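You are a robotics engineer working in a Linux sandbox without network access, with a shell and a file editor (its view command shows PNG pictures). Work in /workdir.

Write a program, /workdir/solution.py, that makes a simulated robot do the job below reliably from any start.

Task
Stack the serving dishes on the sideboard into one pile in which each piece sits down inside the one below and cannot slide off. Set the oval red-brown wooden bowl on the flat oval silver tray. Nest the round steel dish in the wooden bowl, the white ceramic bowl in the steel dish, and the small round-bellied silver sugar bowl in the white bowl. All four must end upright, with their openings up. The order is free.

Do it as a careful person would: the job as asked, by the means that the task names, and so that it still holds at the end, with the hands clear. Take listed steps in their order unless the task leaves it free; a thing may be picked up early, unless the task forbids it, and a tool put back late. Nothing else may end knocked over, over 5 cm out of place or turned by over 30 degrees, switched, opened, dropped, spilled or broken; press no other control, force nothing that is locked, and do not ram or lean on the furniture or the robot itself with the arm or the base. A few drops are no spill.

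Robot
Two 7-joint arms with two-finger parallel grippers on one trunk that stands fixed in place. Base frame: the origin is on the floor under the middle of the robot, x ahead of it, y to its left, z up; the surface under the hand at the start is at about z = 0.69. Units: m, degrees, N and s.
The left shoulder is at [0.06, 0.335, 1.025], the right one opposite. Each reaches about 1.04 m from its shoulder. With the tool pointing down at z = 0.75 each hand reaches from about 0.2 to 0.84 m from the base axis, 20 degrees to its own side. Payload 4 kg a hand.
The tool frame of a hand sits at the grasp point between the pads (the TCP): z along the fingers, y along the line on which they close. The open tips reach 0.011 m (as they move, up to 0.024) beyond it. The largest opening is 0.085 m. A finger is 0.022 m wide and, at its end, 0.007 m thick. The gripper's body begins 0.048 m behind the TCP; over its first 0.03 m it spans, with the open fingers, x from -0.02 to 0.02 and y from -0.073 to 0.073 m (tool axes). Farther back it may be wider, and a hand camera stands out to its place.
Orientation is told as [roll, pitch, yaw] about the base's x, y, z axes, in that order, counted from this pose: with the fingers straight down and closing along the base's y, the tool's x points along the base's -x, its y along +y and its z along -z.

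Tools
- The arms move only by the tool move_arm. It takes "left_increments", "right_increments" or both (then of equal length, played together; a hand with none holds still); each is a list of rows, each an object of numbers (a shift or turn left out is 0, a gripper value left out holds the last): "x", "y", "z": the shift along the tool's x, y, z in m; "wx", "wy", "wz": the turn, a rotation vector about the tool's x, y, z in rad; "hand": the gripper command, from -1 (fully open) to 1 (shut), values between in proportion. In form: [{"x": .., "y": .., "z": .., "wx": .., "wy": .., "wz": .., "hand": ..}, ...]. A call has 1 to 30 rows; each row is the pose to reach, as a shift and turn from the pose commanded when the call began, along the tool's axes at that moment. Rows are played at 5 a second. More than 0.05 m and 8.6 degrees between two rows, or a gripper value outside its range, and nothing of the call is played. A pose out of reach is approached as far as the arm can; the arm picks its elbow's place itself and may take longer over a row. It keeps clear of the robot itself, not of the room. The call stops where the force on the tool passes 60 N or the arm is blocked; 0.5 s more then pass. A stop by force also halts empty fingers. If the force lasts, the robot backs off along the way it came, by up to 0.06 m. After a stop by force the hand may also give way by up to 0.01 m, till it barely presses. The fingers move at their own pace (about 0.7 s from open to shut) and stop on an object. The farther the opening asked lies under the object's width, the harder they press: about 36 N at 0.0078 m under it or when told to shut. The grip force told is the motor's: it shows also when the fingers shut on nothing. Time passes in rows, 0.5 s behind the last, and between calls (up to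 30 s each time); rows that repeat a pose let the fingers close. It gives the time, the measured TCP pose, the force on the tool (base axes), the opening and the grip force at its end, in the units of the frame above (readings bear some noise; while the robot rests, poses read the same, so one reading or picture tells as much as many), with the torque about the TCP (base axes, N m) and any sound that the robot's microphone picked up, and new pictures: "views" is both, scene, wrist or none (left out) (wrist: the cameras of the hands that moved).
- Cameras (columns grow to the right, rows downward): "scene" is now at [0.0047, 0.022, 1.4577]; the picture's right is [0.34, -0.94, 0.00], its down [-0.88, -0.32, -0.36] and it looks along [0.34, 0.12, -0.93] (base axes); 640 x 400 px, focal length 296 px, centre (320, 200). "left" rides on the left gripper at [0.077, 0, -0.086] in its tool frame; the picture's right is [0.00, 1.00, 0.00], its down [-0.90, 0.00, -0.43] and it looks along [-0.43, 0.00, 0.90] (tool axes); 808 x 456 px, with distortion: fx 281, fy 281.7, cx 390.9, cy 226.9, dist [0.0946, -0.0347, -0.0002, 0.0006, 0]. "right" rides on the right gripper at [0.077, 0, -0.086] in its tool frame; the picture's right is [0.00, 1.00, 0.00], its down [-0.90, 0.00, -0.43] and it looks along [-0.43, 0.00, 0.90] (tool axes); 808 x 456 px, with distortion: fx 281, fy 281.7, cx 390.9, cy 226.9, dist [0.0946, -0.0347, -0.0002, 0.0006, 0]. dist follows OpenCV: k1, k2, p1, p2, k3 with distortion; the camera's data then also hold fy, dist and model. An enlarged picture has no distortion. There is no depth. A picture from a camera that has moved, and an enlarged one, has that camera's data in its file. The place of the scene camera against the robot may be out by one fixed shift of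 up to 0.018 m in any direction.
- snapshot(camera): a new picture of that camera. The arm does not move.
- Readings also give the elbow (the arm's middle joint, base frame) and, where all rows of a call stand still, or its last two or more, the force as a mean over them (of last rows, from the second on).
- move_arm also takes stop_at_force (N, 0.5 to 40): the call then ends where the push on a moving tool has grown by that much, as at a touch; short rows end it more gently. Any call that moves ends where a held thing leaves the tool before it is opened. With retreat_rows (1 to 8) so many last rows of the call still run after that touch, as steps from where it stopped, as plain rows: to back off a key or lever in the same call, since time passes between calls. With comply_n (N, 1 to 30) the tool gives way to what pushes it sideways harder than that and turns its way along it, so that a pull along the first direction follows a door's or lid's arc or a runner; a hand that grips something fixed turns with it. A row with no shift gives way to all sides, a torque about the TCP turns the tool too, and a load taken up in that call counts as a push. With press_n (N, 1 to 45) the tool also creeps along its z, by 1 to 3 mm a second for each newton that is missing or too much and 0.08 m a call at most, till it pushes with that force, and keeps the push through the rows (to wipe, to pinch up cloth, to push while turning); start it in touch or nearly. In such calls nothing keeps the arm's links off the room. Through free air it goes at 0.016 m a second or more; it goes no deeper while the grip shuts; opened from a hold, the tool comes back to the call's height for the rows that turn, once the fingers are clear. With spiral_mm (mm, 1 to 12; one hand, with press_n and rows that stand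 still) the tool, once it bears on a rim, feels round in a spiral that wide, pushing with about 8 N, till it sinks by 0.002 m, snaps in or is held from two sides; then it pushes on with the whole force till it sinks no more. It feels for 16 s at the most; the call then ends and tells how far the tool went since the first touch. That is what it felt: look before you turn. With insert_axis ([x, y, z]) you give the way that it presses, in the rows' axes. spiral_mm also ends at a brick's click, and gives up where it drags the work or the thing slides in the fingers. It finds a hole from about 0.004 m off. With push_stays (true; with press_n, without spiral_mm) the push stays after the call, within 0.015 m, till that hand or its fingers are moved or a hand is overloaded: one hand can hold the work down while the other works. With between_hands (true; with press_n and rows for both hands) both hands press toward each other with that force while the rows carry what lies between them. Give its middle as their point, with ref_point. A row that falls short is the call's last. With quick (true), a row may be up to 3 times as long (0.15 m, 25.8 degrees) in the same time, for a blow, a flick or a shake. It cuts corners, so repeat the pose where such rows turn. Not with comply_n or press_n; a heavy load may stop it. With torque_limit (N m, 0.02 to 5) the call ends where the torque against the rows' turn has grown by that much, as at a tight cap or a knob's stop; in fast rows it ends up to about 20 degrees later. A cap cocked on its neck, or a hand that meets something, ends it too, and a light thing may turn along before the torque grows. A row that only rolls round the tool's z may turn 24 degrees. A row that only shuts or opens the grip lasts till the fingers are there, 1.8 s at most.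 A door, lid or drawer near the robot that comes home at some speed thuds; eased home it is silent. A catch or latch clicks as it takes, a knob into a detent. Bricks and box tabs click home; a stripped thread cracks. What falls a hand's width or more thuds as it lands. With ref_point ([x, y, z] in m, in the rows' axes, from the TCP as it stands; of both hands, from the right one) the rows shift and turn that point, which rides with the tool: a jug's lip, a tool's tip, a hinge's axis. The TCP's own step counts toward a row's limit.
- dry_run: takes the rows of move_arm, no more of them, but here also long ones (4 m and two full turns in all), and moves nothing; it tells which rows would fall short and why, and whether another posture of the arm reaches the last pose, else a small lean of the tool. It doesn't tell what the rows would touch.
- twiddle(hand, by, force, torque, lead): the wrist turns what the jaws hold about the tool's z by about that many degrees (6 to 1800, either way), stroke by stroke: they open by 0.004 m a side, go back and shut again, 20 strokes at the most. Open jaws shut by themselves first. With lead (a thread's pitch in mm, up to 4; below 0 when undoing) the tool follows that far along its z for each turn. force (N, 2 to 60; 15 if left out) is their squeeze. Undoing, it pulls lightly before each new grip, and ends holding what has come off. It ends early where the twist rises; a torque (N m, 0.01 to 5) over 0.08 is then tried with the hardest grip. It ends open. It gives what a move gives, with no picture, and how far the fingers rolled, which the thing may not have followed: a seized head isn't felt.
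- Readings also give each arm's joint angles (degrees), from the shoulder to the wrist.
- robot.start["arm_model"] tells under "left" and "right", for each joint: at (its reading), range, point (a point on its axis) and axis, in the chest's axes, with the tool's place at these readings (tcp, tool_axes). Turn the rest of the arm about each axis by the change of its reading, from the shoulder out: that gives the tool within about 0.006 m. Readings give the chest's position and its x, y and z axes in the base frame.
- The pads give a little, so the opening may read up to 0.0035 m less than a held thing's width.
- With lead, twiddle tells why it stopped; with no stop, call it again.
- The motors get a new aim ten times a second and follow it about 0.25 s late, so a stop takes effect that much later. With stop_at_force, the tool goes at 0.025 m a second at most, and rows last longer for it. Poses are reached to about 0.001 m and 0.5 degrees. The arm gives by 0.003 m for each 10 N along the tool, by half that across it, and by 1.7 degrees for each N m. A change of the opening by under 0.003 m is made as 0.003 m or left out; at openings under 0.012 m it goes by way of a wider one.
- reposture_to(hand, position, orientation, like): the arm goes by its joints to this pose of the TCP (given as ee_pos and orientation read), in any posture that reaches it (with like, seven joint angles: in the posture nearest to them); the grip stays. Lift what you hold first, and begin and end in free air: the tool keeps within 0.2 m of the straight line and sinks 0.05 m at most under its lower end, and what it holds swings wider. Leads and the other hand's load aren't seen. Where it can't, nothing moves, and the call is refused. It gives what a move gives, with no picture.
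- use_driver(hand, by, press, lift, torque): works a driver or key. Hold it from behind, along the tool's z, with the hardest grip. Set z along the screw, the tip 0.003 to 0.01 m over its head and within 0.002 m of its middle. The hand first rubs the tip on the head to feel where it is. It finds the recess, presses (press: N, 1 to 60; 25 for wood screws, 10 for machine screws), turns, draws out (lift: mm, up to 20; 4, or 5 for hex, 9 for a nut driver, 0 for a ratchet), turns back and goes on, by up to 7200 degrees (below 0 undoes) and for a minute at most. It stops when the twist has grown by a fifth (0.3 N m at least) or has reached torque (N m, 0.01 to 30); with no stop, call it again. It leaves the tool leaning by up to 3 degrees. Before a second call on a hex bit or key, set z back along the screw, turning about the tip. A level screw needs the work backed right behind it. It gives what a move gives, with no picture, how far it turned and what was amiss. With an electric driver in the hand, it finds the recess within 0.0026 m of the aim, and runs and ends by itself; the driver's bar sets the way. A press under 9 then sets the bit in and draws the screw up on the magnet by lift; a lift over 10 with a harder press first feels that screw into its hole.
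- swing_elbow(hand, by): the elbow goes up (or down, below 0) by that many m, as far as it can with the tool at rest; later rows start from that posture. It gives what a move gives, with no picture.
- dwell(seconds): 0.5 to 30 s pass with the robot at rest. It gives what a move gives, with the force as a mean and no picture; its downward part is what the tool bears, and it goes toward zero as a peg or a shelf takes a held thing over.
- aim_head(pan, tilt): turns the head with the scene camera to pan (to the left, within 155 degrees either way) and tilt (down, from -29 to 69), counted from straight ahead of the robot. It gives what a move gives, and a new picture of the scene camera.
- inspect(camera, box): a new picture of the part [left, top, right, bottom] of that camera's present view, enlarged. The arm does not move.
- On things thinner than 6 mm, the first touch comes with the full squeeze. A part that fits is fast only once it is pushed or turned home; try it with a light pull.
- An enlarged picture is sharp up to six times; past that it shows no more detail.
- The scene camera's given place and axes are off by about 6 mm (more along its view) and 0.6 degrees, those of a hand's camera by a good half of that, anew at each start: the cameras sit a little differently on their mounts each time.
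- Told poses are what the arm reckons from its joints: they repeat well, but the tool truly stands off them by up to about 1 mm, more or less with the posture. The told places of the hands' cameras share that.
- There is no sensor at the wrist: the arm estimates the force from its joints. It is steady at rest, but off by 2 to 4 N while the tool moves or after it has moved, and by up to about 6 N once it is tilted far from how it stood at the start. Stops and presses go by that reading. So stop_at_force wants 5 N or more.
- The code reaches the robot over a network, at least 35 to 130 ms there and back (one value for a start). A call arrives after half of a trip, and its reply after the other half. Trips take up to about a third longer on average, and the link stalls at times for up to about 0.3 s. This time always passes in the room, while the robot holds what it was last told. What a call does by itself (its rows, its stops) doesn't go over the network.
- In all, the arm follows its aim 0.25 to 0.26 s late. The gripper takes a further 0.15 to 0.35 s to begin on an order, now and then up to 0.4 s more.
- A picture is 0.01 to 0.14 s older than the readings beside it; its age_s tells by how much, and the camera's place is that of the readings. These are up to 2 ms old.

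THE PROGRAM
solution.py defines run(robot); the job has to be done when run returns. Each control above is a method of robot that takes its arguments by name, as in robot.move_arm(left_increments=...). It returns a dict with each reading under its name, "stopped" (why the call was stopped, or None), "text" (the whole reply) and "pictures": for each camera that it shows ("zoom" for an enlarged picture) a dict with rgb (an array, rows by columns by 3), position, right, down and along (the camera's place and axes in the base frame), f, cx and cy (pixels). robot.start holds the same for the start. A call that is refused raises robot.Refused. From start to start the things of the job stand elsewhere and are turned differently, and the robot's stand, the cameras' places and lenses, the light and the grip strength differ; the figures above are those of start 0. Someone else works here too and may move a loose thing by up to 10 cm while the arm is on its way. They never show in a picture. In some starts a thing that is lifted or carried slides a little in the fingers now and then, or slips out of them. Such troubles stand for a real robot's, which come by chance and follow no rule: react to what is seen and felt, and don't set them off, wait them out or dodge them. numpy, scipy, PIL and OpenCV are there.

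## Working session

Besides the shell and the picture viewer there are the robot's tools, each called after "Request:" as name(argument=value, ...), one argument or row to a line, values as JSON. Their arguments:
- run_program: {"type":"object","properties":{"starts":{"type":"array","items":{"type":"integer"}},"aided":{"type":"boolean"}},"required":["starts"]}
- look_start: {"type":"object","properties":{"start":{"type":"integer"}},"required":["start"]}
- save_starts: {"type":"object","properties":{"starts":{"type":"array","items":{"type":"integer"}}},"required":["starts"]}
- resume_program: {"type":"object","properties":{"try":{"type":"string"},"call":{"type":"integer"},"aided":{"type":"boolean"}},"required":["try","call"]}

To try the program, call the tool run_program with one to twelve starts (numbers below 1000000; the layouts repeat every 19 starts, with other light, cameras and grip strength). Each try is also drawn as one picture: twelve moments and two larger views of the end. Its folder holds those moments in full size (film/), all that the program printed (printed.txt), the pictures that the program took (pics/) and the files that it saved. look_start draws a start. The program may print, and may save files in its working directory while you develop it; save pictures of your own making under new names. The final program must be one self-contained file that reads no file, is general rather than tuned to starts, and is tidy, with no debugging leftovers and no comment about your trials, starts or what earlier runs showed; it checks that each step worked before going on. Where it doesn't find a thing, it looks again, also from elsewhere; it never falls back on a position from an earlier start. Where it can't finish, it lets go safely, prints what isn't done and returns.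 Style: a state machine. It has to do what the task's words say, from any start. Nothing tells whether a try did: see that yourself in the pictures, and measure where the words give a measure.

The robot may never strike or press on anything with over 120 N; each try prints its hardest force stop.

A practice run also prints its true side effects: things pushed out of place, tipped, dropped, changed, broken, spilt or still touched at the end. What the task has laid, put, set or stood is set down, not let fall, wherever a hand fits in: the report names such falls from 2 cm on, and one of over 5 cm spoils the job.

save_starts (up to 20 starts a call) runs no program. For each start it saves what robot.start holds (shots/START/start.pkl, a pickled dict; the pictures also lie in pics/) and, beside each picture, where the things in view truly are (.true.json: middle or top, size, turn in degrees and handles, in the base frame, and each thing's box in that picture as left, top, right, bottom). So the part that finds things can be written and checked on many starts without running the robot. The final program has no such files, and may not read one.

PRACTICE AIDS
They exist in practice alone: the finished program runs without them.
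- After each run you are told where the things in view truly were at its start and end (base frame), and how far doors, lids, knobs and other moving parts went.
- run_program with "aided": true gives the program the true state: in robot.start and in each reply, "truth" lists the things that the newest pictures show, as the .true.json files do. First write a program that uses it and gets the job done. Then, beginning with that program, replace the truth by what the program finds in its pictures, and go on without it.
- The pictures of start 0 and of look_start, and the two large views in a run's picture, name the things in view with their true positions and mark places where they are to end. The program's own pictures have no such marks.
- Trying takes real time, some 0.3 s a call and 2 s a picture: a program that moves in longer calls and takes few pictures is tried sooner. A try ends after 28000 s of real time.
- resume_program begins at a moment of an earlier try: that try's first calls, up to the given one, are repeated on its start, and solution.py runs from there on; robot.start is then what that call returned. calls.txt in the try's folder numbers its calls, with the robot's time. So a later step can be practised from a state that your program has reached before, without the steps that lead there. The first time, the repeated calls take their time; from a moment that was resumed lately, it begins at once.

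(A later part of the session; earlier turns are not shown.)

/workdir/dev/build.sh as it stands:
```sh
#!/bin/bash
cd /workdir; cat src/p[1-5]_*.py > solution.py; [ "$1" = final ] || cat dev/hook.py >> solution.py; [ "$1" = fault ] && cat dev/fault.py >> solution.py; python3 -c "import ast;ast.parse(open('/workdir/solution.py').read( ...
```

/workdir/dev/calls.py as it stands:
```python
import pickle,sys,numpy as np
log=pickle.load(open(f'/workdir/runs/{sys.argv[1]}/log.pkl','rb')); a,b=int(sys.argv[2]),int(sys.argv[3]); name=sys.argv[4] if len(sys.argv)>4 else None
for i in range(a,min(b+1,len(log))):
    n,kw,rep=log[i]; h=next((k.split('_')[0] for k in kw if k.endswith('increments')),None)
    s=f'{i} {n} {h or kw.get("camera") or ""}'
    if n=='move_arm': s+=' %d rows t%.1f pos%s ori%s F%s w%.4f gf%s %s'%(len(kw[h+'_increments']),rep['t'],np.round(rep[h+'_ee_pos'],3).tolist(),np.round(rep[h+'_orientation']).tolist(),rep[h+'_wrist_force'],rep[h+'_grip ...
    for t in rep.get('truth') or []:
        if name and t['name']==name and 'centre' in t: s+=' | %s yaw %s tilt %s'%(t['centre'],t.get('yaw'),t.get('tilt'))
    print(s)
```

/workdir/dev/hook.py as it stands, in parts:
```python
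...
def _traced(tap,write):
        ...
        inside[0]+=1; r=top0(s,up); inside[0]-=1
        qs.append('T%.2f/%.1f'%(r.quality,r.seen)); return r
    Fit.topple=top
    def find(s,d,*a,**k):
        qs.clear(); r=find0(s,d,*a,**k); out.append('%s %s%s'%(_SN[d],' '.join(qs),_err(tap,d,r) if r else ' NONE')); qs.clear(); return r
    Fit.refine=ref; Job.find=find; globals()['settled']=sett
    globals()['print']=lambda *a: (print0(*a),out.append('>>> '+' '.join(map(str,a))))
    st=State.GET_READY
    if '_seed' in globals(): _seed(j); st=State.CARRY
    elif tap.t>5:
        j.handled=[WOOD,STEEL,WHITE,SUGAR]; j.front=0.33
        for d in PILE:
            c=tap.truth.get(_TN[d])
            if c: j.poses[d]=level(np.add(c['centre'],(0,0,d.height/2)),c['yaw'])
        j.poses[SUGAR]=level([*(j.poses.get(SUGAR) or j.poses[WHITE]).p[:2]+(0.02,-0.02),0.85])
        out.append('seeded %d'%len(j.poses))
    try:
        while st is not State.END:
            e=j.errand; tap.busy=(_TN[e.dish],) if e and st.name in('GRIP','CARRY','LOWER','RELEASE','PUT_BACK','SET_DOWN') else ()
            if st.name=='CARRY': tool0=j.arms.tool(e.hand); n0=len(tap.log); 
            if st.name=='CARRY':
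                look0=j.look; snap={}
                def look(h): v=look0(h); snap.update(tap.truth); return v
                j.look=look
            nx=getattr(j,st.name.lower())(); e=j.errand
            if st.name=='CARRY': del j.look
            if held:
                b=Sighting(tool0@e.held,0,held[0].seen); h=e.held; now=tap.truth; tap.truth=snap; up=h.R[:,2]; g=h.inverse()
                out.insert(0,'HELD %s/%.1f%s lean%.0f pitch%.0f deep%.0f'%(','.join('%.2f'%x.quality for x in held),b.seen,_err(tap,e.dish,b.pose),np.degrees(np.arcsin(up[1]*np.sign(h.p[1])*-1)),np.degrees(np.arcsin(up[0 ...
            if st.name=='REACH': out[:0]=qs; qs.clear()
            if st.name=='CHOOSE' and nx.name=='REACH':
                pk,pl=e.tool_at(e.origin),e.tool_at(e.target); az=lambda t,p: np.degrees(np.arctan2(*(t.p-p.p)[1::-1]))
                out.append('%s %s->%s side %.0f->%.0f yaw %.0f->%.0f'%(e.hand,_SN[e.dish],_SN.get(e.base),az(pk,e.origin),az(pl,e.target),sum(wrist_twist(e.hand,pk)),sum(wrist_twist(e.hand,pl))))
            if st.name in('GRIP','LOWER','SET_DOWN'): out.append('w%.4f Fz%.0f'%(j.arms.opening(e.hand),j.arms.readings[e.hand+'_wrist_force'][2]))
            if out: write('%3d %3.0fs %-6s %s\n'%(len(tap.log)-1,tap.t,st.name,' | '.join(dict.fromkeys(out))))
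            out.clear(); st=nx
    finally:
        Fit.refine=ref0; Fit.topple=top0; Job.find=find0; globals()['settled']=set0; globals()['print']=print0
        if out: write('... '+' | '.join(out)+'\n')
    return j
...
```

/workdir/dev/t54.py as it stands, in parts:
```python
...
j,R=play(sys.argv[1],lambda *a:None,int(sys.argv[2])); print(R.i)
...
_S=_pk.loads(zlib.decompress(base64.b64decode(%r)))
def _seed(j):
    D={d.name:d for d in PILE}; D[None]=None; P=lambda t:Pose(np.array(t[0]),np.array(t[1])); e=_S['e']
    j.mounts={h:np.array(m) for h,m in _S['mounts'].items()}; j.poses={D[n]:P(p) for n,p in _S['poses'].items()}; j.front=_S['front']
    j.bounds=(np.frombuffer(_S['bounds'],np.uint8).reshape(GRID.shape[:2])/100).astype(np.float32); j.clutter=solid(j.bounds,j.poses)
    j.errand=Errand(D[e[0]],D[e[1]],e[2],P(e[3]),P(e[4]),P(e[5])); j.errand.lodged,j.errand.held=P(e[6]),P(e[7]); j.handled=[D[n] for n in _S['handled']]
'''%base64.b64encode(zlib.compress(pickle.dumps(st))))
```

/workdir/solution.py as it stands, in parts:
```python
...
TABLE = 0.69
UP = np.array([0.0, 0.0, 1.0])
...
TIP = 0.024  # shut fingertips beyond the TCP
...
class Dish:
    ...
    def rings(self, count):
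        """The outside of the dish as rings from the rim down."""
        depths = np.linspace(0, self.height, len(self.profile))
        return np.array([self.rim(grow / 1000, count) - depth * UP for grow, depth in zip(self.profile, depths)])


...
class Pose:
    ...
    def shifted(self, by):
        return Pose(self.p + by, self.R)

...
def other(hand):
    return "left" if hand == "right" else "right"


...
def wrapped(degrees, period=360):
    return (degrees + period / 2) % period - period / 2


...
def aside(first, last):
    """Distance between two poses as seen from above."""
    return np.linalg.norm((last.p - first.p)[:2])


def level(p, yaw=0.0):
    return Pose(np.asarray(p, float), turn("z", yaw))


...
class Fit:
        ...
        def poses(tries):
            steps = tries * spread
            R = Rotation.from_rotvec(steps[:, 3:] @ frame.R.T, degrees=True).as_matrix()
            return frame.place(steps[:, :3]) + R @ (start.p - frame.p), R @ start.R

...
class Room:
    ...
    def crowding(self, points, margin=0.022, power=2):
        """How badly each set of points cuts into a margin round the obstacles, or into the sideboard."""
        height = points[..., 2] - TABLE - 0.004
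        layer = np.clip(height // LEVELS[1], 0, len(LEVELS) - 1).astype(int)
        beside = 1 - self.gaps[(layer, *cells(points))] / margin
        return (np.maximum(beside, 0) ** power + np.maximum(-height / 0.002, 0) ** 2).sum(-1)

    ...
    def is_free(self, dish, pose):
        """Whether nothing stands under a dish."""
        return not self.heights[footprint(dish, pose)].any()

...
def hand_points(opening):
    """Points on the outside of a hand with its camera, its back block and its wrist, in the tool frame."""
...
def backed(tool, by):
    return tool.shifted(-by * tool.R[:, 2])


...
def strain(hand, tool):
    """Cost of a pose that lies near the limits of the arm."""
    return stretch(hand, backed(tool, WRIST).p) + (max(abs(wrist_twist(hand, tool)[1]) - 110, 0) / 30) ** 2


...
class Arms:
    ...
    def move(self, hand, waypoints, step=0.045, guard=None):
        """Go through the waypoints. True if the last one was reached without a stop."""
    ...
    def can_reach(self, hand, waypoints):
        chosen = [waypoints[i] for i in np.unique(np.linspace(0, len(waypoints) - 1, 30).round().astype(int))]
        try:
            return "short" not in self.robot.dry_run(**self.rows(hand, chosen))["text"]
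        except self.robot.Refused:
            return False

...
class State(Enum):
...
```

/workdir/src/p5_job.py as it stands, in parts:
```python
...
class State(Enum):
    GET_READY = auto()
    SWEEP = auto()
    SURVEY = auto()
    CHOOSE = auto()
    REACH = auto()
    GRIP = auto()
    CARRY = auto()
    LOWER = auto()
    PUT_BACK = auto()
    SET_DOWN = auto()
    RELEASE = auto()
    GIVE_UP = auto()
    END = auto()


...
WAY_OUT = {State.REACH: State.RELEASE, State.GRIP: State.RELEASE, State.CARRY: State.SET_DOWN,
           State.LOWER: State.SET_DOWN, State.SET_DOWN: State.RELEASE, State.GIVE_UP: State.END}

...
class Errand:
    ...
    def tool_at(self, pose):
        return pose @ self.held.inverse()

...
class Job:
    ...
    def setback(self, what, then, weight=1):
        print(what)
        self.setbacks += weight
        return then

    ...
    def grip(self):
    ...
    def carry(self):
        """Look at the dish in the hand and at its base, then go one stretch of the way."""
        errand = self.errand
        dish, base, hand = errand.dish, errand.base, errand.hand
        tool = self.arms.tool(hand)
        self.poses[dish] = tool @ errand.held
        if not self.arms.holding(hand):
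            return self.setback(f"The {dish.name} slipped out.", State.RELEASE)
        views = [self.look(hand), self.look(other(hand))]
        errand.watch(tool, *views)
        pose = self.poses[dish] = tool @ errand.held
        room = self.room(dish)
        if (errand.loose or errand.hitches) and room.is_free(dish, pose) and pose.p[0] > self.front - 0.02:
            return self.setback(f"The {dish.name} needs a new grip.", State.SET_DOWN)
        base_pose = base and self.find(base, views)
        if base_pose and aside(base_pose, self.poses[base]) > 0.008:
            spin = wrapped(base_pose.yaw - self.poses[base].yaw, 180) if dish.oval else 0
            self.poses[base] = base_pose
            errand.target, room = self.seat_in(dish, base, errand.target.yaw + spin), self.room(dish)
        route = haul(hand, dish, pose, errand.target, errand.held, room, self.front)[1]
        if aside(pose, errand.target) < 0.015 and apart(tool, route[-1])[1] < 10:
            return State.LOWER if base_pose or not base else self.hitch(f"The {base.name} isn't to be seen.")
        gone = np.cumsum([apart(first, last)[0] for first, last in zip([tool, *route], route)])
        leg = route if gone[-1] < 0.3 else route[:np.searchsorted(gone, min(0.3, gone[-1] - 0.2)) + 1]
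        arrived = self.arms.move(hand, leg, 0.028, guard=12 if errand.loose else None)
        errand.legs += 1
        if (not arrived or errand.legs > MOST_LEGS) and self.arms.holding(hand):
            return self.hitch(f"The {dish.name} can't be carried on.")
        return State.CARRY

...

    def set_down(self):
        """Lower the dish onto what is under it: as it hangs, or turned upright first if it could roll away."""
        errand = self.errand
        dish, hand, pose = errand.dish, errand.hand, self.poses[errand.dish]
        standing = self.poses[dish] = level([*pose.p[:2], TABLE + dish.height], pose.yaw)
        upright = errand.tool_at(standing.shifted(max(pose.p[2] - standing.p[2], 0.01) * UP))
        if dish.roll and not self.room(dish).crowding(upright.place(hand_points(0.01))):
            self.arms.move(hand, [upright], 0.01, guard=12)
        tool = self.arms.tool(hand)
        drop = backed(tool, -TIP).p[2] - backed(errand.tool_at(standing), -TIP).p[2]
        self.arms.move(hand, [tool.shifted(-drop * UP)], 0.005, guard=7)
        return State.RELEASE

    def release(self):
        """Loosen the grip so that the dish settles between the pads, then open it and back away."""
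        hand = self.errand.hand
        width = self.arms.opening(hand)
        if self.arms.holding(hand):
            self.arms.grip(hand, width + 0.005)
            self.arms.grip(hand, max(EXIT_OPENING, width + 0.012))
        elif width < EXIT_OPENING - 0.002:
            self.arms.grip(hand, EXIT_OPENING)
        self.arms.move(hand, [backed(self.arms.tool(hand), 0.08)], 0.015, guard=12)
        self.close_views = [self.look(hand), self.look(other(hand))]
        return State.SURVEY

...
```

Request:
resume_program(
  try="032_start96",
  call=139,
  aided=true,
)

```text
start 96: the program ran to its end; ended at 698 s after 145 calls; force stops 0; side effects: toy ball was pushed out of place; picture: runs/034_start96/film.png
truly, at the start (base frame, m): wooden bowl middle [0.394, -0.149, 0.719], turned -98.0 degrees; silver tray middle [0.381, 0.176, 0.695], turned -92.0 degrees; steel parts dish middle [0.384, -0.452, 0.711], turned 4.0 degrees; wooden bowl top [0.394, -0.149, 0.698], turned -98.0 degrees; water bowl middle [0.591, -0.52, 0.719], turned -52.0 degrees; parts dish top [0.384, -0.452, 0.704], turned 4.0 degrees; silver sugar bowl middle [0.313, 0.469, 0.729], turned 76.0 degrees; water bowl top [0.591, -0.52, 0.695], turned -52.0 degrees; top left small parts cabinet drawer middle [0.559, -0.675, 0.938], slid to 0.0 (shut 0.0, open 0.125); sealed napkin carton middle [0.538, 0.085, 0.764], turned -87.0 degrees; moth sticker middle [0.315, -0.005, 0.691], its own corners [[0.31, 0.041, 0.69], [0.27, -0.017, 0.69], [0.319, -0.051, 0.69], [0.359, 0.006, 0.69]], 100% lying open; second left small parts cabinet drawer middle [0.559, -0.675, 0.865], slid to 0.0 (shut 0.0, open 0.125); napkin stand middle [0.538, 0.09, 0.767], turned -87.0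 degrees; top second small parts cabinet drawer middle [0.559, -0.772, 0.938], slid to 0.0 (shut 0.0, open 0.125); candle lantern middle [0.6, -0.147, 0.792], turned -86.0 degrees; pillar candle middle [0.6, -0.147, 0.751], turned -90.0 degrees
truly, at the end (base frame, m): wooden bowl middle [0.378, 0.181, 0.722], turned -91.0 degrees; silver tray middle [0.381, 0.176, 0.695], turned -92.0 degrees; steel parts dish middle [0.378, 0.177, 0.738], turned 1.0 degrees; wooden bowl top [0.378, 0.181, 0.701], turned -91.0 degrees; water bowl middle [0.378, 0.181, 0.764], turned -11.0 degrees; parts dish top [0.378, 0.176, 0.731], turned 1.0 degrees; water bowl top [0.378, 0.181, 0.74], turned -11.0 degrees; loudspeaker middle [0.549, 0.364, 0.825], turned -93.0 degrees; speaker volume knob middle [0.455, 0.399, 0.736], turned to 0.0 degrees (shut 0.0, open 270.0); pepper shaker middle [0.552, -0.331, 0.734], turned -90.0 degrees; salt shaker middle [0.564, -0.281, 0.734], turned -90.0 degrees
truly, parts that move: top left small parts cabinet drawer slides from 0 (shut) to 125 (open) mm: 0 at the start, 0 to 0 on the way, 0 at the end; second left small parts cabinet drawer slides from 0 (shut) to 125 (open) mm: 0 at the start, 0 to 0 on the way, 0 at the end; top second small parts cabinet drawer slides from 0 (shut) to 125 (open) mm: 0 at the start, 0 to 0 on the way, 0 at the end; third left small parts cabinet drawer slides from 0 (shut) to 125 (open) mm: 0 at the start, 0 to 0 on the way, 0 at the end; second second small parts cabinet drawer slides from 0 (shut) to 125 (open) mm: 0 at the start, 0 to 0 on the way, 0 at the end; speaker volume knob turns from 0 (shut) to 270 (open) degrees: 0 at the start, 0 to 0 on the way, 0 at the end; third second small parts cabinet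 drawer slides from 0 (shut) to 125 (open) mm: 0 at the start, 0 to 0 on the way, 0 at the end; top third small parts cabinet drawer slides from 0 (shut) to 125 (open) mm: 0 at the start, 0 to 0 on the way, 0 at the end
The sugar bowl needs a new grip.
The sugar bowl slipped out.
Not found: sugar bowl
Not found: sugar bowl
Not found: sugar bowl
Not found: sugar bowl
Not done: the sugar bowl doesn't sit in the white bowl.
```

```bash
cd /workdir; cut -c1-330 runs/034_start96/trace.txt | head -24; python dev/calls.py 034_start96 0 50 | cut -c1-200
```

```text
  2 311s CARRY  HELD 0.28,0.39,0.42,1.01/1.0 e1,3,0 t33/38 y1 lean-15 pitch12 deep5 | >>> The sugar bowl needs a new grip.
  4 317s SET_DOWN SHORT@3 (row 15: joint 4 at its end (1 is at the shoulder); short by 0.005 m and 4. | SHORT@4 (row 5: joint 4 at its end (1 is at the shoulder); short by 0.005 m and 0.0 | w0.0050 Fz-0
 16 339s SURVEY sugar 1.36/3.3 e2,1,-1 y4 | white 1.49/2.8 e1,0,-4 t0/1 | steel  e1,4,0 t0/5 | wood c0.78 c0.69 e1,-2,-3 y0 | tray c1.20 c1.21 e1,0,1
 19 348s CHOOSE left sugar->white side -178->180 yaw 92->90
 24 357s REACH  1.90/0.9 e2,2,-1 y4 | 1.73/0.8 e0,3,-1 y4
 26 361s GRIP   w0.0101 Fz-2
 29 364s CARRY  HELD 0.78,0.81,0.77,0.72/1.1 e1,1,-1 t1/1 y1 lean16 pitch0 deep21 | white 1.57/0.9 e1,4,-4 t0/1 | !!@29  row 6 (left hand): the held thing left the tool; the commanded p
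 29 364s CARRY  >>> The sugar bowl slipped out.
 41 385s SURVEY sugar 0.26/3.0 0.41/3.7 0.32/3.3 0.30/4.0 0.51/3.0 T0.72/2.9 T0.75/3.0 T0.76/3.1 T0.73/3.1 T0.63/3.3 T0.73/2.5 NONE | white 1.49/3.0 e1,2,-4 t0/1 | steel  e1,6,0 t0/5 | wood c0.81 c0.71 e1,-2,-3 y0 | tray c1.23 c1.23 e1,0,1
 67 452s SWEEP  sugar 0.12/4.6 0.37/6.1 0.40/7.0 0.39/3.9 0.38/4.9 T0.59/6.9 T0.49/6.5 T0.48/6.6 T0.57/3.0 T0.40/6.5 T0.81/1.2 NONE | white 1.42/6.0 e2,-1,-4 t0/1 | steel  e2,3,0 t0/5 | wood c0.79 c0.74 e1,-2,-3 y0 | tray c1.05 c1.05 e1,0,1 | >>> Not found: sugar bowl
 93 534s SWEEP  sugar 0.09/3.8 0.36/5.0 0.40/6.1 0.36/4.2 0.50/3.2 T0.68/5.1 T0.69/5.2 T0.83/3.4 T0.68/4.4 T0.87/1.4 T0.73/3.2 NONE | white 1.42/4.5 e1,-1,-4 t0/1 | steel  e1,3,0 t0/5 | wood c0.74 c0.68 e1,-2,-3 y0 | tray c1.15 c1.14 e1,0,1 | >>> Not found: sugar bowl
119 616s SWEEP  sugar 0.07/4.6 0.51/5.4 0.42/4.3 0.38/4.2 0.27/6.7 T0.59/6.6 T0.54/6.7 T0.53/6.8 T0.65/2.9 T0.42/6.5 T0.51/6.5 NONE | white 1.46/5.9 e2,-1,-4 t0/1 | steel  e2,3,0 t0/5 | wood c0.77 c0.68 e1,-2,-3 y0 | tray c1.13 c1.13 e1,0,1 | >>> Not found: sugar bowl
145 698s SWEEP  sugar 0.12/4.6 0.38/6.2 0.40/7.0 0.40/3.9 0.26/6.7 T0.57/6.8 T0.52/6.5 T0.48/6.6 T0.91/1.1 T0.59/2.8 T0.41/6.4 NONE | white 1.44/5.9 e2,-1,-4 t0/1 | steel  e2,3,0 t0/5 | wood c0.79 c0.73 e1,-2,-3 y0 | tray c1.05 c1.06 e1,0,1 | >>> Not found: sugar bowl
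145 698s GIVE_UP >>> Not done: the sugar bowl doesn't sit in the white bowl.
0 start 
1 snapshot left
2 snapshot right
3 move_arm left 21 rows t315.5 pos[0.292, 0.347, 0.84] ori[-5.0, 8.0, 105.0] F[0.6, -0.4, -1.4] w0.0050 gf35.9 
4 move_arm left 18 rows t317.1 pos[0.293, 0.348, 0.834] ori[-5.0, 8.0, 105.0] F[0.8, 0.9, -0.5] w0.0050 gf35.3 
5 move_arm left 3 rows t319.0 pos[0.293, 0.348, 0.834] ori[-5.0, 8.0, 105.0] F[0.0, 0.7, 1.0] w0.0101 gf0.0 
6 move_arm left 3 rows t320.8 pos[0.293, 0.348, 0.834] ori[-5.0, 8.0, 105.0] F[0.0, 0.9, 1.0] w0.0220 gf0.0 
7 move_arm left 9 rows t324.8 pos[0.285, 0.356, 0.913] ori[-5.0, 8.0, 105.0] F[0.9, 0.0, -1.5] w0.0220 gf0.1 
8 snapshot left
9 snapshot right
10 move_arm left 9 rows t327.7 pos[0.419, 0.3, 1.1] ori[0.0, -0.0, 127.0] F[0.4, 0.1, 0.5] w0.0220 gf0.1 
11 move_arm left 12 rows t330.8 pos[0.31, 0.3, 1.09] ori[-0.0, 20.0, 180.0] F[0.7, -0.3, -0.7] w0.0220 gf0.1 
12 move_arm left 3 rows t332.8 pos[0.31, 0.3, 1.09] ori[-0.0, 20.0, 180.0] F[0.8, -0.2, -0.7] w0.0853 gf0.1 
13 move_arm right 11 rows t335.6 pos[0.42, -0.3, 1.1] ori[0.0, -0.0, -127.0] F[-2.4, 1.7, -0.8] w0.0850 gf0.2 
14 move_arm right 12 rows t338.7 pos[0.31, -0.3, 1.089] ori[-0.0, 20.0, 180.0] F[-2.5, 1.0, -0.5] w0.0850 gf0.1 
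15 snapshot left
16 snapshot right
17 move_arm right 3 rows t345.0 pos[0.309, -0.299, 1.07] ori[-12.0, 18.0, 180.0] F[-2.5, 0.4, 0.0] w0.0850 gf0.1 
18 move_arm left 12 rows t348.1 pos[0.42, 0.3, 1.1] ori[0.0, 0.0, 127.0] F[0.8, -0.7, -1.1] w0.0853 gf0.1 
19 dry_run left
20 move_arm left 3 rows t350.0 pos[0.42, 0.3, 1.1] ori[-0.0, 0.0, 128.0] F[-0.3, 0.3, 0.1] w0.0364 gf0.0 
21 move_arm left 12 rows t353.1 pos[0.285, 0.349, 0.826] ori[16.0, 0.0, 92.0] F[0.9, -0.6, 1.3] w0.0364 gf0.0 
22 snapshot left
23 move_arm left 16 rows t357.3 pos[0.27, 0.349, 0.768] ori[16.0, 0.0, 92.0] F[0.5, -1.1, 2.0] w0.0364 gf0.1 
24 snapshot left
25 move_arm left 3 rows t359.4 pos[0.269, 0.349, 0.768] ori[16.0, 0.0, 92.0] F[0.9, -0.1, 1.2] w0.0101 gf38.3 
26 move_arm left 4 rows t360.8 pos[0.269, 0.35, 0.794] ori[16.0, 0.0, 92.0] F[1.4, -0.4, -2.4] w0.0101 gf37.3 
27 snapshot left
28 snapshot right
29 move_arm left 17 rows t363.9 pos[0.283, 0.344, 0.846] ori[16.0, 0.0, 92.0] F[0.6, 0.7, 0.1] w0.0000 gf27.2 stopped in row 6 (left hand): the held thing left the tool; 
30 move_arm left 3 rows t365.5 pos[0.283, 0.343, 0.845] ori[16.0, 0.0, 92.0] F[1.1, 0.5, 0.1] w0.0220 gf0.1 
31 move_arm left 9 rows t369.5 pos[0.305, 0.344, 0.922] ori[16.0, 0.0, 92.0] F[0.5, 0.2, -0.2] w0.0220 gf0.0 
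32 snapshot left
33 snapshot right
34 move_arm left 8 rows t372.2 pos[0.42, 0.3, 1.1] ori[0.0, 0.0, 127.0] F[0.4, -0.1, -1.0] w0.0220 gf0.0 
35 move_arm left 12 rows t375.3 pos[0.31, 0.3, 1.089] ori[-0.0, 20.0, -180.0] F[1.1, 0.7, -0.8] w0.0220 gf0.1 
36 move_arm left 3 rows t377.3 pos[0.31, 0.3, 1.09] ori[-0.0, 20.0, -180.0] F[1.2, 0.6, -0.6] w0.0853 gf0.1 
37 move_arm right 11 rows t380.2 pos[0.42, -0.3, 1.1] ori[0.0, 0.0, -127.0] F[-1.4, 0.3, -0.6] w0.0850 gf0.1 
38 reposture_to 
39 move_arm right 12 rows t385.2 pos[0.31, -0.299, 1.09] ori[0.0, 20.0, -180.0] F[-2.4, -0.4, 0.4] w0.0850 gf0.0 
40 snapshot left
41 snapshot right
42 move_arm right 30 rows t406.6 pos[0.413, -0.3, 1.1] ori[0.0, 1.0, -12.0] F[-2.8, 0.5, 0.0] w0.0850 gf0.1 
43 move_arm right 6 rows t408.4 pos[0.419, -0.3, 1.101] ori[-0.0, 0.0, -1.0] F[-1.9, -0.2, -0.5] w0.0850 gf0.0 
44 reposture_to 
45 move_arm left 30 rows t416.8 pos[0.412, 0.3, 1.101] ori[-0.0, 1.0, 12.0] F[-0.3, 0.2, -0.1] w0.0853 gf0.0 
46 move_arm left 6 rows t418.6 pos[0.42, 0.3, 1.1] ori[-0.0, 0.0, 0.0] F[-0.3, 0.0, -0.4] w0.0853 gf0.0 
47 reposture_to 
48 move_arm left 8 rows t422.7 pos[0.459, 0.16, 1.08] ori[15.0, 14.0, -28.0] F[0.2, 0.3, -0.7] w0.0853 gf0.0 
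49 snapshot left
50 move_arm left 10 rows t426.0 pos[0.301, 0.3, 1.049] ori[-0.0, -12.0, 10.0] F[1.1, 0.3, -0.8] w0.0853 gf0.0 
```

```bash
cd /workdir && cat dev/fault.py | head -30; python - <<'EOF'
p='/workdir/dev/hook.py'; s=open(p).read()
s=s.replace("_seed(j); st=State.CARRY","st=_seed(j,tap) or State.CARRY"); open(p,'w').write(s)
p='/workdir/dev/t54.py'; s=open(p).read()
s=s.replace("def _seed(j):","def _seed(j,tap):").replace("for n in _S['handled']]\n","for n in _S['handled']]\n    if '_trial' in globals(): return _trial(j,tap)\n"); open(p,'w').write(s)
EOF
SRC=/workdir/src_033 python dev/t54.py 033_start96 127
cat > dev/drop.py <<'EOF'

def _trial(j,tap):
    g0=grasps
    def g(dish,slants):
        for tool,c in g0(dish,slants):
            v=(j.poses[dish]@tool).p-j.poses[dish].p
            if abs(wrapped(np.degrees(np.arctan2(v[1],v[0]))-_AZ))<16: yield tool,c
    globals()['grasps']=g
    def release():
        e=j.errand; t=j.arms.tool(e.hand); print('tool',t.p.round(3),'dish',(t@e.held).p.round(3))
        for i in range(5):
            r=tap.snapshot(camera=e.hand if i%2==0 else other(e.hand))
            for x in r.get('truth') or []:
                if x['name']=='silver sugar bowl': print(round(r['t'],1),x['centre'],x.get('tilt'),x.get('yaw'))
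            if i<4: tap.dwell(seconds=0.5)
        return State.END
    j.release=release
    return State.CHOOSE
EOF
cat > dev/mkdrop.sh <<'EOF'
#!/bin/bash
cd /workdir; dev/build.sh >/dev/null; cat dev/seed.py dev/drop.py >> solution.py; echo "_AZ=$1" >> solution.py
EOF
chmod +x dev/mkdrop.sh; dev/mkdrop.sh 180
```

```text
# practice only: let each dish go once during its carry, to exercise the recovery
_FAULT=dict(dishes=(WOOD,STEEL,WHITE,SUGAR),reach={WOOD:0.12,STEEL:0.15,WHITE:0.15,SUGAR:0.16},abort=True)
_carry0=Job.carry; _move0=Arms.move; _setback0=Job.setback
def _carry(j):
    e=j.errand
    if not hasattr(j,'_drops'):
        rng=np.random.default_rng(int(abs(j.robot.start['left_ee_pos'][0])*1e4)+int(_time.time()))
        j._drops={d:rng.uniform(0.02,_FAULT['reach'][d]) for d in _FAULT['dishes']}
    if e.dish in j._drops and e.base and aside(e.origin,e.target)>0.06:
        def move(hand,way,step=0.045,guard=None):
            near=[i for i,w in enumerate(way) if aside(w@e.held,e.target)<j._drops[e.dish]]
            if not near: return _move0(j.arms,hand,way,step,guard)
            _move0(j.arms,hand,way[:near[0]+1],step,guard); p=(j.arms.tool(hand)@e.held).p
            j.arms.grip(hand,j.arms.opening(hand)+0.008); j.arms.grip(hand,0.024); j.arms.grip(hand,0)
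            t=j.robot.truth.get(_TN[e.dish],{})
            j.robot.out.append('FAULT %s let go %.3f from the target at %s -> %s tilt %s'%(_SN[e.dish],j._drops.pop(e.dish),p.round(3),t.get('centre'),t.get('tilt')))
            return False
        j.arms.move=move
    try: return _carry0(j)
    finally: j.arms.__dict__.pop('move',None)
Job.carry=_carry
def _setback(j,what,then,weight=1):
    r=_setback0(j,what,then,weight)
    if 'slipped' in what: j.setbacks-=weight
    return State.END if _FAULT['abort'] and what.startswith('Not found') else r
Job.setback=_setback
127
```

Request:
resume_program(
  try="033_start96",
  call=127,
  aided=true,
)

```text
start 96: the program crashed; ended at 303 s after 14 calls; force stops 0; side effects: sugar bowl tipped; picture: runs/035_start96/film.png
truly, at the start (base frame, m): wooden bowl middle [0.394, -0.149, 0.719], turned -98.0 degrees; silver tray middle [0.381, 0.176, 0.695], turned -92.0 degrees; steel parts dish middle [0.384, -0.452, 0.711], turned 4.0 degrees; wooden bowl top [0.394, -0.149, 0.698], turned -98.0 degrees; water bowl middle [0.591, -0.52, 0.719], turned -52.0 degrees; parts dish top [0.384, -0.452, 0.704], turned 4.0 degrees; silver sugar bowl middle [0.313, 0.469, 0.729], turned 76.0 degrees; water bowl top [0.591, -0.52, 0.695], turned -52.0 degrees; top left small parts cabinet drawer middle [0.559, -0.675, 0.938], slid to 0.0 (shut 0.0, open 0.125); sealed napkin carton middle [0.538, 0.085, 0.764], turned -87.0 degrees; moth sticker middle [0.315, -0.005, 0.691], its own corners [[0.31, 0.041, 0.69], [0.27, -0.017, 0.69], [0.319, -0.051, 0.69], [0.359, 0.006, 0.69]], 100% lying open; second left small parts cabinet drawer middle [0.559, -0.675, 0.865], slid to 0.0 (shut 0.0, open 0.125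); napkin stand middle [0.538, 0.09, 0.767], turned -87.0 degrees; top second small parts cabinet drawer middle [0.559, -0.772, 0.938], slid to 0.0 (shut 0.0, open 0.125); candle lantern middle [0.6, -0.147, 0.792], turned -86.0 degrees; pillar candle middle [0.6, -0.147, 0.751], turned -90.0 degrees
truly, at the end (base frame, m): wooden bowl middle [0.38, 0.179, 0.722], turned -92.0 degrees; silver tray middle [0.381, 0.176, 0.695], turned -92.0 degrees; steel parts dish middle [0.38, 0.175, 0.739], turned -1.0 degrees; wooden bowl top [0.38, 0.179, 0.701], turned -92.0 degrees; water bowl middle [0.38, 0.179, 0.765], turned 11.0 degrees; parts dish top [0.38, 0.175, 0.732], turned -1.0 degrees; silver sugar bowl middle [0.395, 0.412, 0.729], turned 78.0 degrees; water bowl top [0.38, 0.18, 0.74], turned 11.0 degrees; speaker volume knob middle [0.455, 0.399, 0.736], turned to 0.0 degrees (shut 0.0, open 270.0); loudspeaker middle [0.549, 0.364, 0.825], turned -93.0 degrees; sealed napkin carton middle [0.538, 0.085, 0.764], turned -87.0 degrees; napkin stand middle [0.538, 0.09, 0.767], turned -87.0 degrees; moth sticker middle [0.315, -0.005, 0.691], its own corners [[0.31, 0.041, 0.69], [0.27, -0.017, 0.69], [0.319, -0.051, 0.69], [0.359, 0.006, 0.69]], 100% lying open; window end sideboard door middle [0.279, 0.294, 0.446], turned to 0.0 degrees (shut 0.0, open 100.0); pepper shaker middle [0.552, -0.331, 0.734], turned -90.0 degrees; salt shaker middle [0.564, -0.281, 0.734], turned -90.0 degrees
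truly, parts that move: top left small parts cabinet drawer slides from 0 (shut) to 125 (open) mm: 0 at the start, 0 to 0 on the way, 0 at the end; second left small parts cabinet drawer slides from 0 (shut) to 125 (open) mm: 0 at the start, 0 to 0 on the way, 0 at the end; top second small parts cabinet drawer slides from 0 (shut) to 125 (open) mm: 0 at the start, 0 to 0 on the way, 0 at the end; third left small parts cabinet drawer slides from 0 (shut) to 125 (open) mm: 0 at the start, 0 to 0 on the way, 0 at the end; second second small parts cabinet drawer slides from 0 (shut) to 125 (open) mm: 0 at the start, 0 to 0 on the way, 0 at the end; speaker volume knob turns from 0 (shut) to 270 (open) degrees: 0 at the start, 0 to 0 on the way, 0 at the end; third second small parts cabinet drawer slides from 0 (shut) to 125 (open) mm: 0 at the start, 0 to 0 on the way, 0 at the end; top third small parts cabinet drawer slides from 0 (shut) to 125 (open) mm: 0 at the start, 0 to 0 on the way, 0 at the end
The sugar bowl slipped out.
tool [0.342 0.376 0.849] dish [0.376 0.378 0.848]
Traceback (most recent call last):
  File "solution.py", line 1405, in run
    try: _traced(tap,lambda s:(f.write(s),f.flush()))
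         ~~~~~~~^^^^^^^^^^^^^^^^^^^^^^^^^^^^^^^^^^^^^
  File "solution.py", line 1386, in _traced
    nx=getattr(j,st.name.lower())(); e=j.errand
  File "solution.py", line 1429, in release
    if x['name']=='silver sugar bowl': print(round(r['t'],1),x['centre'],x.get('tilt'),x.get('yaw'))
                                                   ~^^^^^
KeyError: 't'
```

```bash
cd /workdir && sed -i "s/print(round(r\['t'\],1),x/print(i,x/" dev/drop.py && dev/mkdrop.sh -90
```

```text
(no output)
```

Request:
resume_program(
  try="033_start96",
  call=127,
  aided=true,
)

```text
start 96: the program ran to its end; ended at 320 s after 28 calls; force stops 0; side effects: sugar bowl is still touched; picture: runs/036_start96/film.png
truly, at the start (base frame, m): wooden bowl middle [0.394, -0.149, 0.719], turned -98.0 degrees; silver tray middle [0.381, 0.176, 0.695], turned -92.0 degrees; steel parts dish middle [0.384, -0.452, 0.711], turned 4.0 degrees; wooden bowl top [0.394, -0.149, 0.698], turned -98.0 degrees; water bowl middle [0.591, -0.52, 0.719], turned -52.0 degrees; parts dish top [0.384, -0.452, 0.704], turned 4.0 degrees; silver sugar bowl middle [0.313, 0.469, 0.729], turned 76.0 degrees; water bowl top [0.591, -0.52, 0.695], turned -52.0 degrees; top left small parts cabinet drawer middle [0.559, -0.675, 0.938], slid to 0.0 (shut 0.0, open 0.125); sealed napkin carton middle [0.538, 0.085, 0.764], turned -87.0 degrees; moth sticker middle [0.315, -0.005, 0.691], its own corners [[0.31, 0.041, 0.69], [0.27, -0.017, 0.69], [0.319, -0.051, 0.69], [0.359, 0.006, 0.69]], 100% lying open; second left small parts cabinet drawer middle [0.559, -0.675, 0.865], slid to 0.0 (shut 0.0, open 0.125); napkin stand middle [0.538, 0.09, 0.767], turned -87.0 degrees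; top second small parts cabinet drawer middle [0.559, -0.772, 0.938], slid to 0.0 (shut 0.0, open 0.125); candle lantern middle [0.6, -0.147, 0.792], turned -86.0 degrees; pillar candle middle [0.6, -0.147, 0.751], turned -90.0 degrees
truly, at the end (base frame, m): wooden bowl middle [0.38, 0.179, 0.722], turned -92.0 degrees; silver tray middle [0.381, 0.176, 0.695], turned -92.0 degrees; steel parts dish middle [0.38, 0.175, 0.738], turned -1.0 degrees; water bowl middle [0.38, 0.179, 0.764], turned 11.0 degrees; parts dish top [0.38, 0.175, 0.731], turned -1.0 degrees; silver sugar bowl middle [0.383, 0.183, 0.779], turned 77.0 degrees; sealed napkin carton middle [0.538, 0.085, 0.764], turned -87.0 degrees; napkin stand middle [0.538, 0.09, 0.767], turned -87.0 degrees; moth sticker middle [0.315, -0.005, 0.691], its own corners [[0.31, 0.041, 0.69], [0.27, -0.017, 0.69], [0.319, -0.051, 0.69], [0.359, 0.006, 0.69]], 100% lying open; speaker volume knob middle [0.455, 0.399, 0.736], turned to 0.0 degrees (shut 0.0, open 270.0); loudspeaker middle [0.549, 0.364, 0.825], turned -93.0 degrees; candle lantern middle [0.6, -0.147, 0.792], turned -86.0 degrees; pillar candle middle [0.6, -0.147, 0.751], turned -90.0 degrees; window end sideboard door middle [0.279, 0.294, 0.446], turned to 0.0 degrees (shut 0.0, open 100.0); pepper shaker middle [0.552, -0.331, 0.734], turned -90.0 degrees; salt shaker middle [0.564, -0.281, 0.734], turned -90.0 degrees
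truly, parts that move: top left small parts cabinet drawer slides from 0 (shut) to 125 (open) mm: 0 at the start, 0 to 0 on the way, 0 at the end; second left small parts cabinet drawer slides from 0 (shut) to 125 (open) mm: 0 at the start, 0 to 0 on the way, 0 at the end; top second small parts cabinet drawer slides from 0 (shut) to 125 (open) mm: 0 at the start, 0 to 0 on the way, 0 at the end; speaker volume knob turns from 0 (shut) to 270 (open) degrees: 0 at the start, 0 to 0 on the way, 0 at the end; window end sideboard door turns from 0 (shut) to 100 (open) degrees: 0 at the start, 0 to 0 on the way, 0 at the end
tool [0.37  0.142 0.817] dish [0.38  0.174 0.817]
0 [0.383, 0.183, 0.779] 1 77.0
1 [0.383, 0.183, 0.779] 1 77.0
2 [0.383, 0.183, 0.779] 1 77.0
3 [0.383, 0.183, 0.779] 1 77.0
4 [0.383, 0.183, 0.779] 1 77.0
```

```bash
cd /workdir && python - <<'EOF'
p='src/p5_job.py'; s=open(p).read()
old=s[s.index('    def set_down(self):'):s.index('    def release(self):')]
new='''    def turn_upright(self):
        """Level a dish that hangs askew and would topple, a little farther back if the arm needs the room."""
        errand = self.errand
        dish, hand, pose = errand.dish, errand.hand, self.poses[errand.dish]
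        room = self.room(dish)
        for back in (0, 0.03, 0.06):
            standing = level([pose.p[0] + back, pose.p[1], TABLE + dish.height], pose.yaw)
            place = errand.tool_at(standing)
            above = place.shifted(max(pose.p[2] - standing.p[2], 0.01) * UP)
            roomy = room.is_free(dish, standing) and room.crowding(place.place(hand_points(0.01))) < 0.5
            if roomy and self.arms.can_reach(hand, [above, place]):
                self.arms.move(hand, [above], 0.01, guard=12)
                self.poses[dish] = self.arms.tool(hand) @ errand.held
                break
        return State.SET_DOWN

    def set_down(self):
        """Lower the dish, as it hangs, onto what is under it."""
        errand = self.errand
        dish, hand = errand.dish, errand.hand
        tool, pose = self.arms.tool(hand), self.poses[dish]
        standing = self.poses[dish] = level([*pose.p[:2], TABLE + dish.height], pose.yaw)
        drop = backed(tool, -TIP).p[2] - backed(errand.tool_at(standing), -TIP).p[2]
        self.arms.move(hand, [tool.shifted(-drop * UP)], 0.005, guard=7)
        return State.RELEASE

'''
s=s.replace(old,new)
s=s.replace("""            return self.setback(f"The {dish.name} needs a new grip.", State.SET_DOWN)
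""","""            askew = dish.roll and pose.tilt > 12
            return self.setback(f"The {dish.name} needs a new grip.", State.TURN_UPRIGHT if askew else State.SET_DOWN)
""")
s=s.replace("    SET_DOWN = auto()\n","    TURN_UPRIGHT = auto()\n    SET_DOWN = auto()\n")
s=s.replace("""           State.LOWER: State.SET_DOWN, State.SET_DOWN: State.RELEASE, State.GIVE_UP: State.END}""","""           State.LOWER: State.SET_DOWN, State.TURN_UPRIGHT: State.SET_DOWN, State.SET_DOWN: State.RELEASE,
           State.GIVE_UP: State.END}""")
open(p,'w').write(s)
p='dev/hook.py'; s=open(p).read()
s=s.replace("'PUT_BACK','SET_DOWN') else","'PUT_BACK','SET_DOWN','TURN_UPRIGHT') else").replace("in('GRIP','LOWER','SET_DOWN'): out","in('GRIP','LOWER','SET_DOWN','TURN_UPRIGHT'): out"); open(p,'w').write(s)
EOF
awk 'length>120' src/*.py; SRC=/workdir/src_032 python dev/t54.py 032_start96 139 && dev/build.sh && cat dev/seed.py >> solution.py
```

```text
139
1422 solution.py
```

Request:
resume_program(
  try="032_start96",
  call=139,
  aided=true,
)

```text
start 96: the program ran to its end; ended at 576 s after 106 calls; force stops 0; side effects: none; picture: runs/037_start96/film.png
truly, at the start (base frame, m): wooden bowl middle [0.394, -0.149, 0.719], turned -98.0 degrees; silver tray middle [0.381, 0.176, 0.695], turned -92.0 degrees; steel parts dish middle [0.384, -0.452, 0.711], turned 4.0 degrees; wooden bowl top [0.394, -0.149, 0.698], turned -98.0 degrees; water bowl middle [0.591, -0.52, 0.719], turned -52.0 degrees; parts dish top [0.384, -0.452, 0.704], turned 4.0 degrees; silver sugar bowl middle [0.313, 0.469, 0.729], turned 76.0 degrees; water bowl top [0.591, -0.52, 0.695], turned -52.0 degrees; top left small parts cabinet drawer middle [0.559, -0.675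, 0.938], slid to 0.0 (shut 0.0, open 0.125); sealed napkin carton middle [0.538, 0.085, 0.764], turned -87.0 degrees; moth sticker middle [0.315, -0.005, 0.691], its own corners [[0.31, 0.041, 0.69], [0.27, -0.017, 0.69], [0.319, -0.051, 0.69], [0.359, 0.006, 0.69]], 100% lying open; second left small parts cabinet drawer middle [0.559, -0.675, 0.865], slid to 0.0 (shut 0.0, open 0.125); napkin stand middle [0.538, 0.09, 0.767], turned -87.0 degrees; top second small parts cabinet drawer middle [0.559, -0.772, 0.938], slid to 0.0 (shut 0.0, open 0.125); candle lantern middle [0.6, -0.147, 0.792], turned -86.0 degrees; pillar candle middle [0.6, -0.147, 0.751], turned -90.0 degrees
truly, at the end (base frame, m): wooden bowl middle [0.378, 0.181, 0.722], turned -91.0 degrees; silver tray middle [0.381, 0.176, 0.695], turned -92.0 degrees; steel parts dish middle [0.379, 0.177, 0.738], turned 1.0 degrees; wooden bowl top [0.378, 0.181, 0.701], turned -91.0 degrees; water bowl middle [0.378, 0.181, 0.764], turned -11.0 degrees; parts dish top [0.379, 0.176, 0.731], turned 1.0 degrees; silver sugar bowl middle [0.377, 0.186, 0.779], turned 110.0 degrees; water bowl top [0.378, 0.181, 0.74], turned -11.0 degrees; loudspeaker middle [0.549, 0.364, 0.825], turned -93.0 degrees; speaker volume knob middle [0.455, 0.399, 0.736], turned to 0.0 degrees (shut 0.0, open 270.0); pepper shaker middle [0.552, -0.331, 0.734], turned -90.0 degrees; salt shaker middle [0.564, -0.281, 0.734], turned -90.0 degrees
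truly, parts that move: top left small parts cabinet drawer slides from 0 (shut) to 125 (open) mm: 0 at the start, 0 to 0 on the way, 0 at the end; second left small parts cabinet drawer slides from 0 (shut) to 125 (open) mm: 0 at the start, 0 to 0 on the way, 0 at the end; top second small parts cabinet drawer slides from 0 (shut) to 125 (open) mm: 0 at the start, 0 to 0 on the way, 0 at the end; speaker volume knob turns from 0 (shut) to 270 (open) degrees: 0 at the start, 0 to 0 on the way, 0 at the end; window end sideboard door turns from 0 (shut) to 100 (open) degrees: 0 at the start, 0 to 0 on the way, 0 at the end; top sideboard drawer slides from 0 (shut) to 300 (open) mm: 0 at the start, 0 to 0 on the way, 0 at the end
The sugar bowl needs a new grip.
The sugar bowl has to go to a free spot first.
The sugar bowl slipped out.
The sugar bowl has to go to a free spot first.
The pile is complete.
```

```bash
cd /workdir; cut -c1-250 runs/037_start96/trace.txt | head -24; python dev/calls.py 037_start96 0 12 | cut -c1-200
```

```text
  2 311s CARRY  HELD 0.29,0.43,0.44,1.03/1.0 e1,3,0 t33/38 y1 lean-15 pitch12 deep5 | >>> The sugar bowl needs a new grip.
  3 311s TURN_UPRIGHT dry:left (row 1: joint 4 at its end (1 is at the shoulder | w0.0050 Fz-2
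  4 316s SET_DOWN !!@4  row 16 (left hand): the force on the tool changed by as much as  | w0.0050 Fz1
 16 338s SURVEY sugar 0.58/3.0 0.86/2.9 0.40/2.9 0.40/3.5 0.50/3.0 T0.68/2.8 T0.85/2.8 T0.70/3.0 T1.08/2.9 T0.75/2.8 T0.68/3.2 e-4,7,7 t62/60 y-70 | white 1.49/2.8 e0,1,-4 t0/1 | steel  e0,5,0 t0/5 | wood c0.90 c0.83 e1,-2,-3 y0 | tray c1.18 c1.18 e1
 19 360s CHOOSE >>> The sugar bowl has to go to a free spot first. | left sugar->None side -128->-177 yaw 164->112
 24 380s REACH  2.38/0.9 e2,5,11 t64/60 y-66
 26 383s GRIP   !!@26  row 4 (left hand): the held thing left the tool; the commanded p | w0.0000 Fz1
 26 383s CARRY  >>> The sugar bowl slipped out.
 38 406s SURVEY sugar 0.53/2.9 0.43/3.9 0.40/2.3 0.42/2.8 0.45/3.9 T0.61/3.5 T1.08/3.3 T0.65/3.8 T0.67/3.7 T0.76/2.3 T0.65/3.9 e-4,-1,8 t58/60 y-61 | white 1.30/3.3 e1,0,-4 t0/1 | steel  e1,4,0 t0/5 | wood c0.71 c0.58 e1,-2,-3 y0 | tray c1.33 c1.32 e
 41 436s CHOOSE >>> The sugar bowl has to go to a free spot first. | left sugar->None side -46->-60 yaw 37->30
 46 450s REACH  2.19/0.9 e0,4,9 t61/60 y-61
 48 453s GRIP   w0.0094 Fz-0
 51 458s CARRY  HELD 0.43/1.4 e-4,11,9 t61/60 y-67 lean16 pitch-0 deep22
 54 462s CARRY  HELD 0.38,0.64,0.61,0.55/1.6 e0,3,3 t35/35 y-51 lean13 pitch3 deep17
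 57 467s CARRY  HELD 0.86,0.84,0.77,0.71/1.0 e1,0,1 t24/22 y-47 lean11 pitch3 deep17
 59 467s CARRY  HELD 1.13,1.05,1.06,1.05/0.9 e2,2,0 t2/1 y-44 lean13 pitch3 deep17
 60 472s LOWER  w0.0094 Fz4
 74 499s SURVEY sugar 1.62/3.7 e0,-1,-1 y-5 | white 1.42/2.3 e1,1,-4 t0/1 | steel  e1,5,0 t0/5 | wood c0.83 c0.71 e1,-2,-3 y0 | tray c1.22 c1.19 e1,0,1
 77 516s CHOOSE left sugar->white side 159->165 yaw 69->75
 82 527s REACH  2.07/0.9 e1,1,-1 y-5 | 1.76/0.8 e2,0,-1 y-5
 84 531s GRIP   w0.0101 Fz-1
 87 538s CARRY  HELD 1.00,0.98,0.95,0.71/0.9 e2,1,1 t1/1 y-5 lean16 pitch0 deep23 | white 1.18/0.2 1.40/0.3 0.74/0.3 0.30/0.4 1.19/0.2 T1.38/0.3 T1.24/0.3 e1,1,-4 t0/1
 90 545s CARRY  HELD 0.82,0.85,0.83,0.77/1.0 e2,2,-1 t1/1 y-5 lean17 pitch0 deep20 | white 0.43/0.1 0.65/0.8 0.76/0.4 0.80/0.3 0.69/0.7 T1.14/0.3 T1.06/0.3 e1,1,-4 t0/1
 92 545s CARRY  HELD 1.05,1.08,0.99,0.84/1.0 e1,3,0 t2/0 y-5 lean15 pitch0 deep24 | white 1.44/1.4 e2,1,-4 t0/1
0 start 
1 snapshot left
2 snapshot right
3 dry_run left
4 move_arm left 21 rows t315.7 pos[0.301, 0.345, 0.801] ori[16.0, 0.0, 107.0] F[0.3, 0.2, 1.4] w0.0050 gf35.9 stopped in row 16 (left hand): the force on the tool changed
5 move_arm left 3 rows t317.6 pos[0.301, 0.345, 0.8] ori[16.0, 0.0, 107.0] F[1.5, -0.2, 1.9] w0.0101 gf0.0 
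6 move_arm left 3 rows t319.4 pos[0.301, 0.345, 0.8] ori[16.0, 0.0, 107.0] F[1.4, -0.2, 1.9] w0.0220 gf0.3 
7 move_arm left 9 rows t323.4 pos[0.322, 0.352, 0.878] ori[16.0, 0.0, 107.0] F[1.0, -0.2, -1.4] w0.0220 gf0.0 
8 snapshot left
9 snapshot right
10 move_arm left 10 rows t326.5 pos[0.42, 0.3, 1.1] ori[0.0, -0.0, 127.0] F[-0.9, -0.6, -0.4] w0.0220 gf0.1 
11 move_arm left 12 rows t329.6 pos[0.31, 0.3, 1.09] ori[0.0, 20.0, -180.0] F[0.7, 0.3, -0.7] w0.0220 gf0.0 
12 move_arm left 3 rows t331.6 pos[0.31, 0.3, 1.09] ori[0.0, 20.0, -180.0] F[0.9, 0.3, -0.6] w0.0850 gf0.0 
```

```bash
cd /workdir && python - <<'EOF'
p='src/p5_job.py'; s=open(p).read()
old=s[s.index('    def turn_upright(self):'):s.index('    def set_down(self):')]
new='''    def turn_upright(self):
        """Level a dish that hangs askew and would topple, over a spot nearby where the arm has room for that."""
        errand = self.errand
        dish, hand, pose = errand.dish, errand.hand, self.poses[errand.dish]
        room = self.room(dish)

        def cost(spot):
            tool = errand.tool_at(spot)
            tight = room.crowding(np.vstack([tool.place(hand_points(0.01)), spot.place(dish.rings(12)[3])]))
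            return tight + strain(hand, tool) + 40 * aside(spot, pose) + 50 * (not room.is_free(dish, spot))

        spot = min((level([*(pose.p[:2] + shift), TABLE + dish.height], pose.yaw)
                    for shift in product((0, 0.02, 0.04, 0.06), (0, -0.03, 0.03, -0.06, 0.06))), key=cost)
        place = errand.tool_at(spot)
        above = place.shifted(max(pose.p[2] - spot.p[2], 0.01) * UP)
        if room.is_free(dish, spot) and self.arms.can_reach(hand, [above, place]):
            self.arms.move(hand, [above], 0.01, guard=12)
            self.poses[dish] = self.arms.tool(hand) @ errand.held
        return State.SET_DOWN

'''
s=s.replace(old,new); open(p,'w').write(s)
EOF
awk 'length>120' src/*.py; dev/build.sh && cat dev/seed.py >> solution.py
```

```text
1426 solution.py
```

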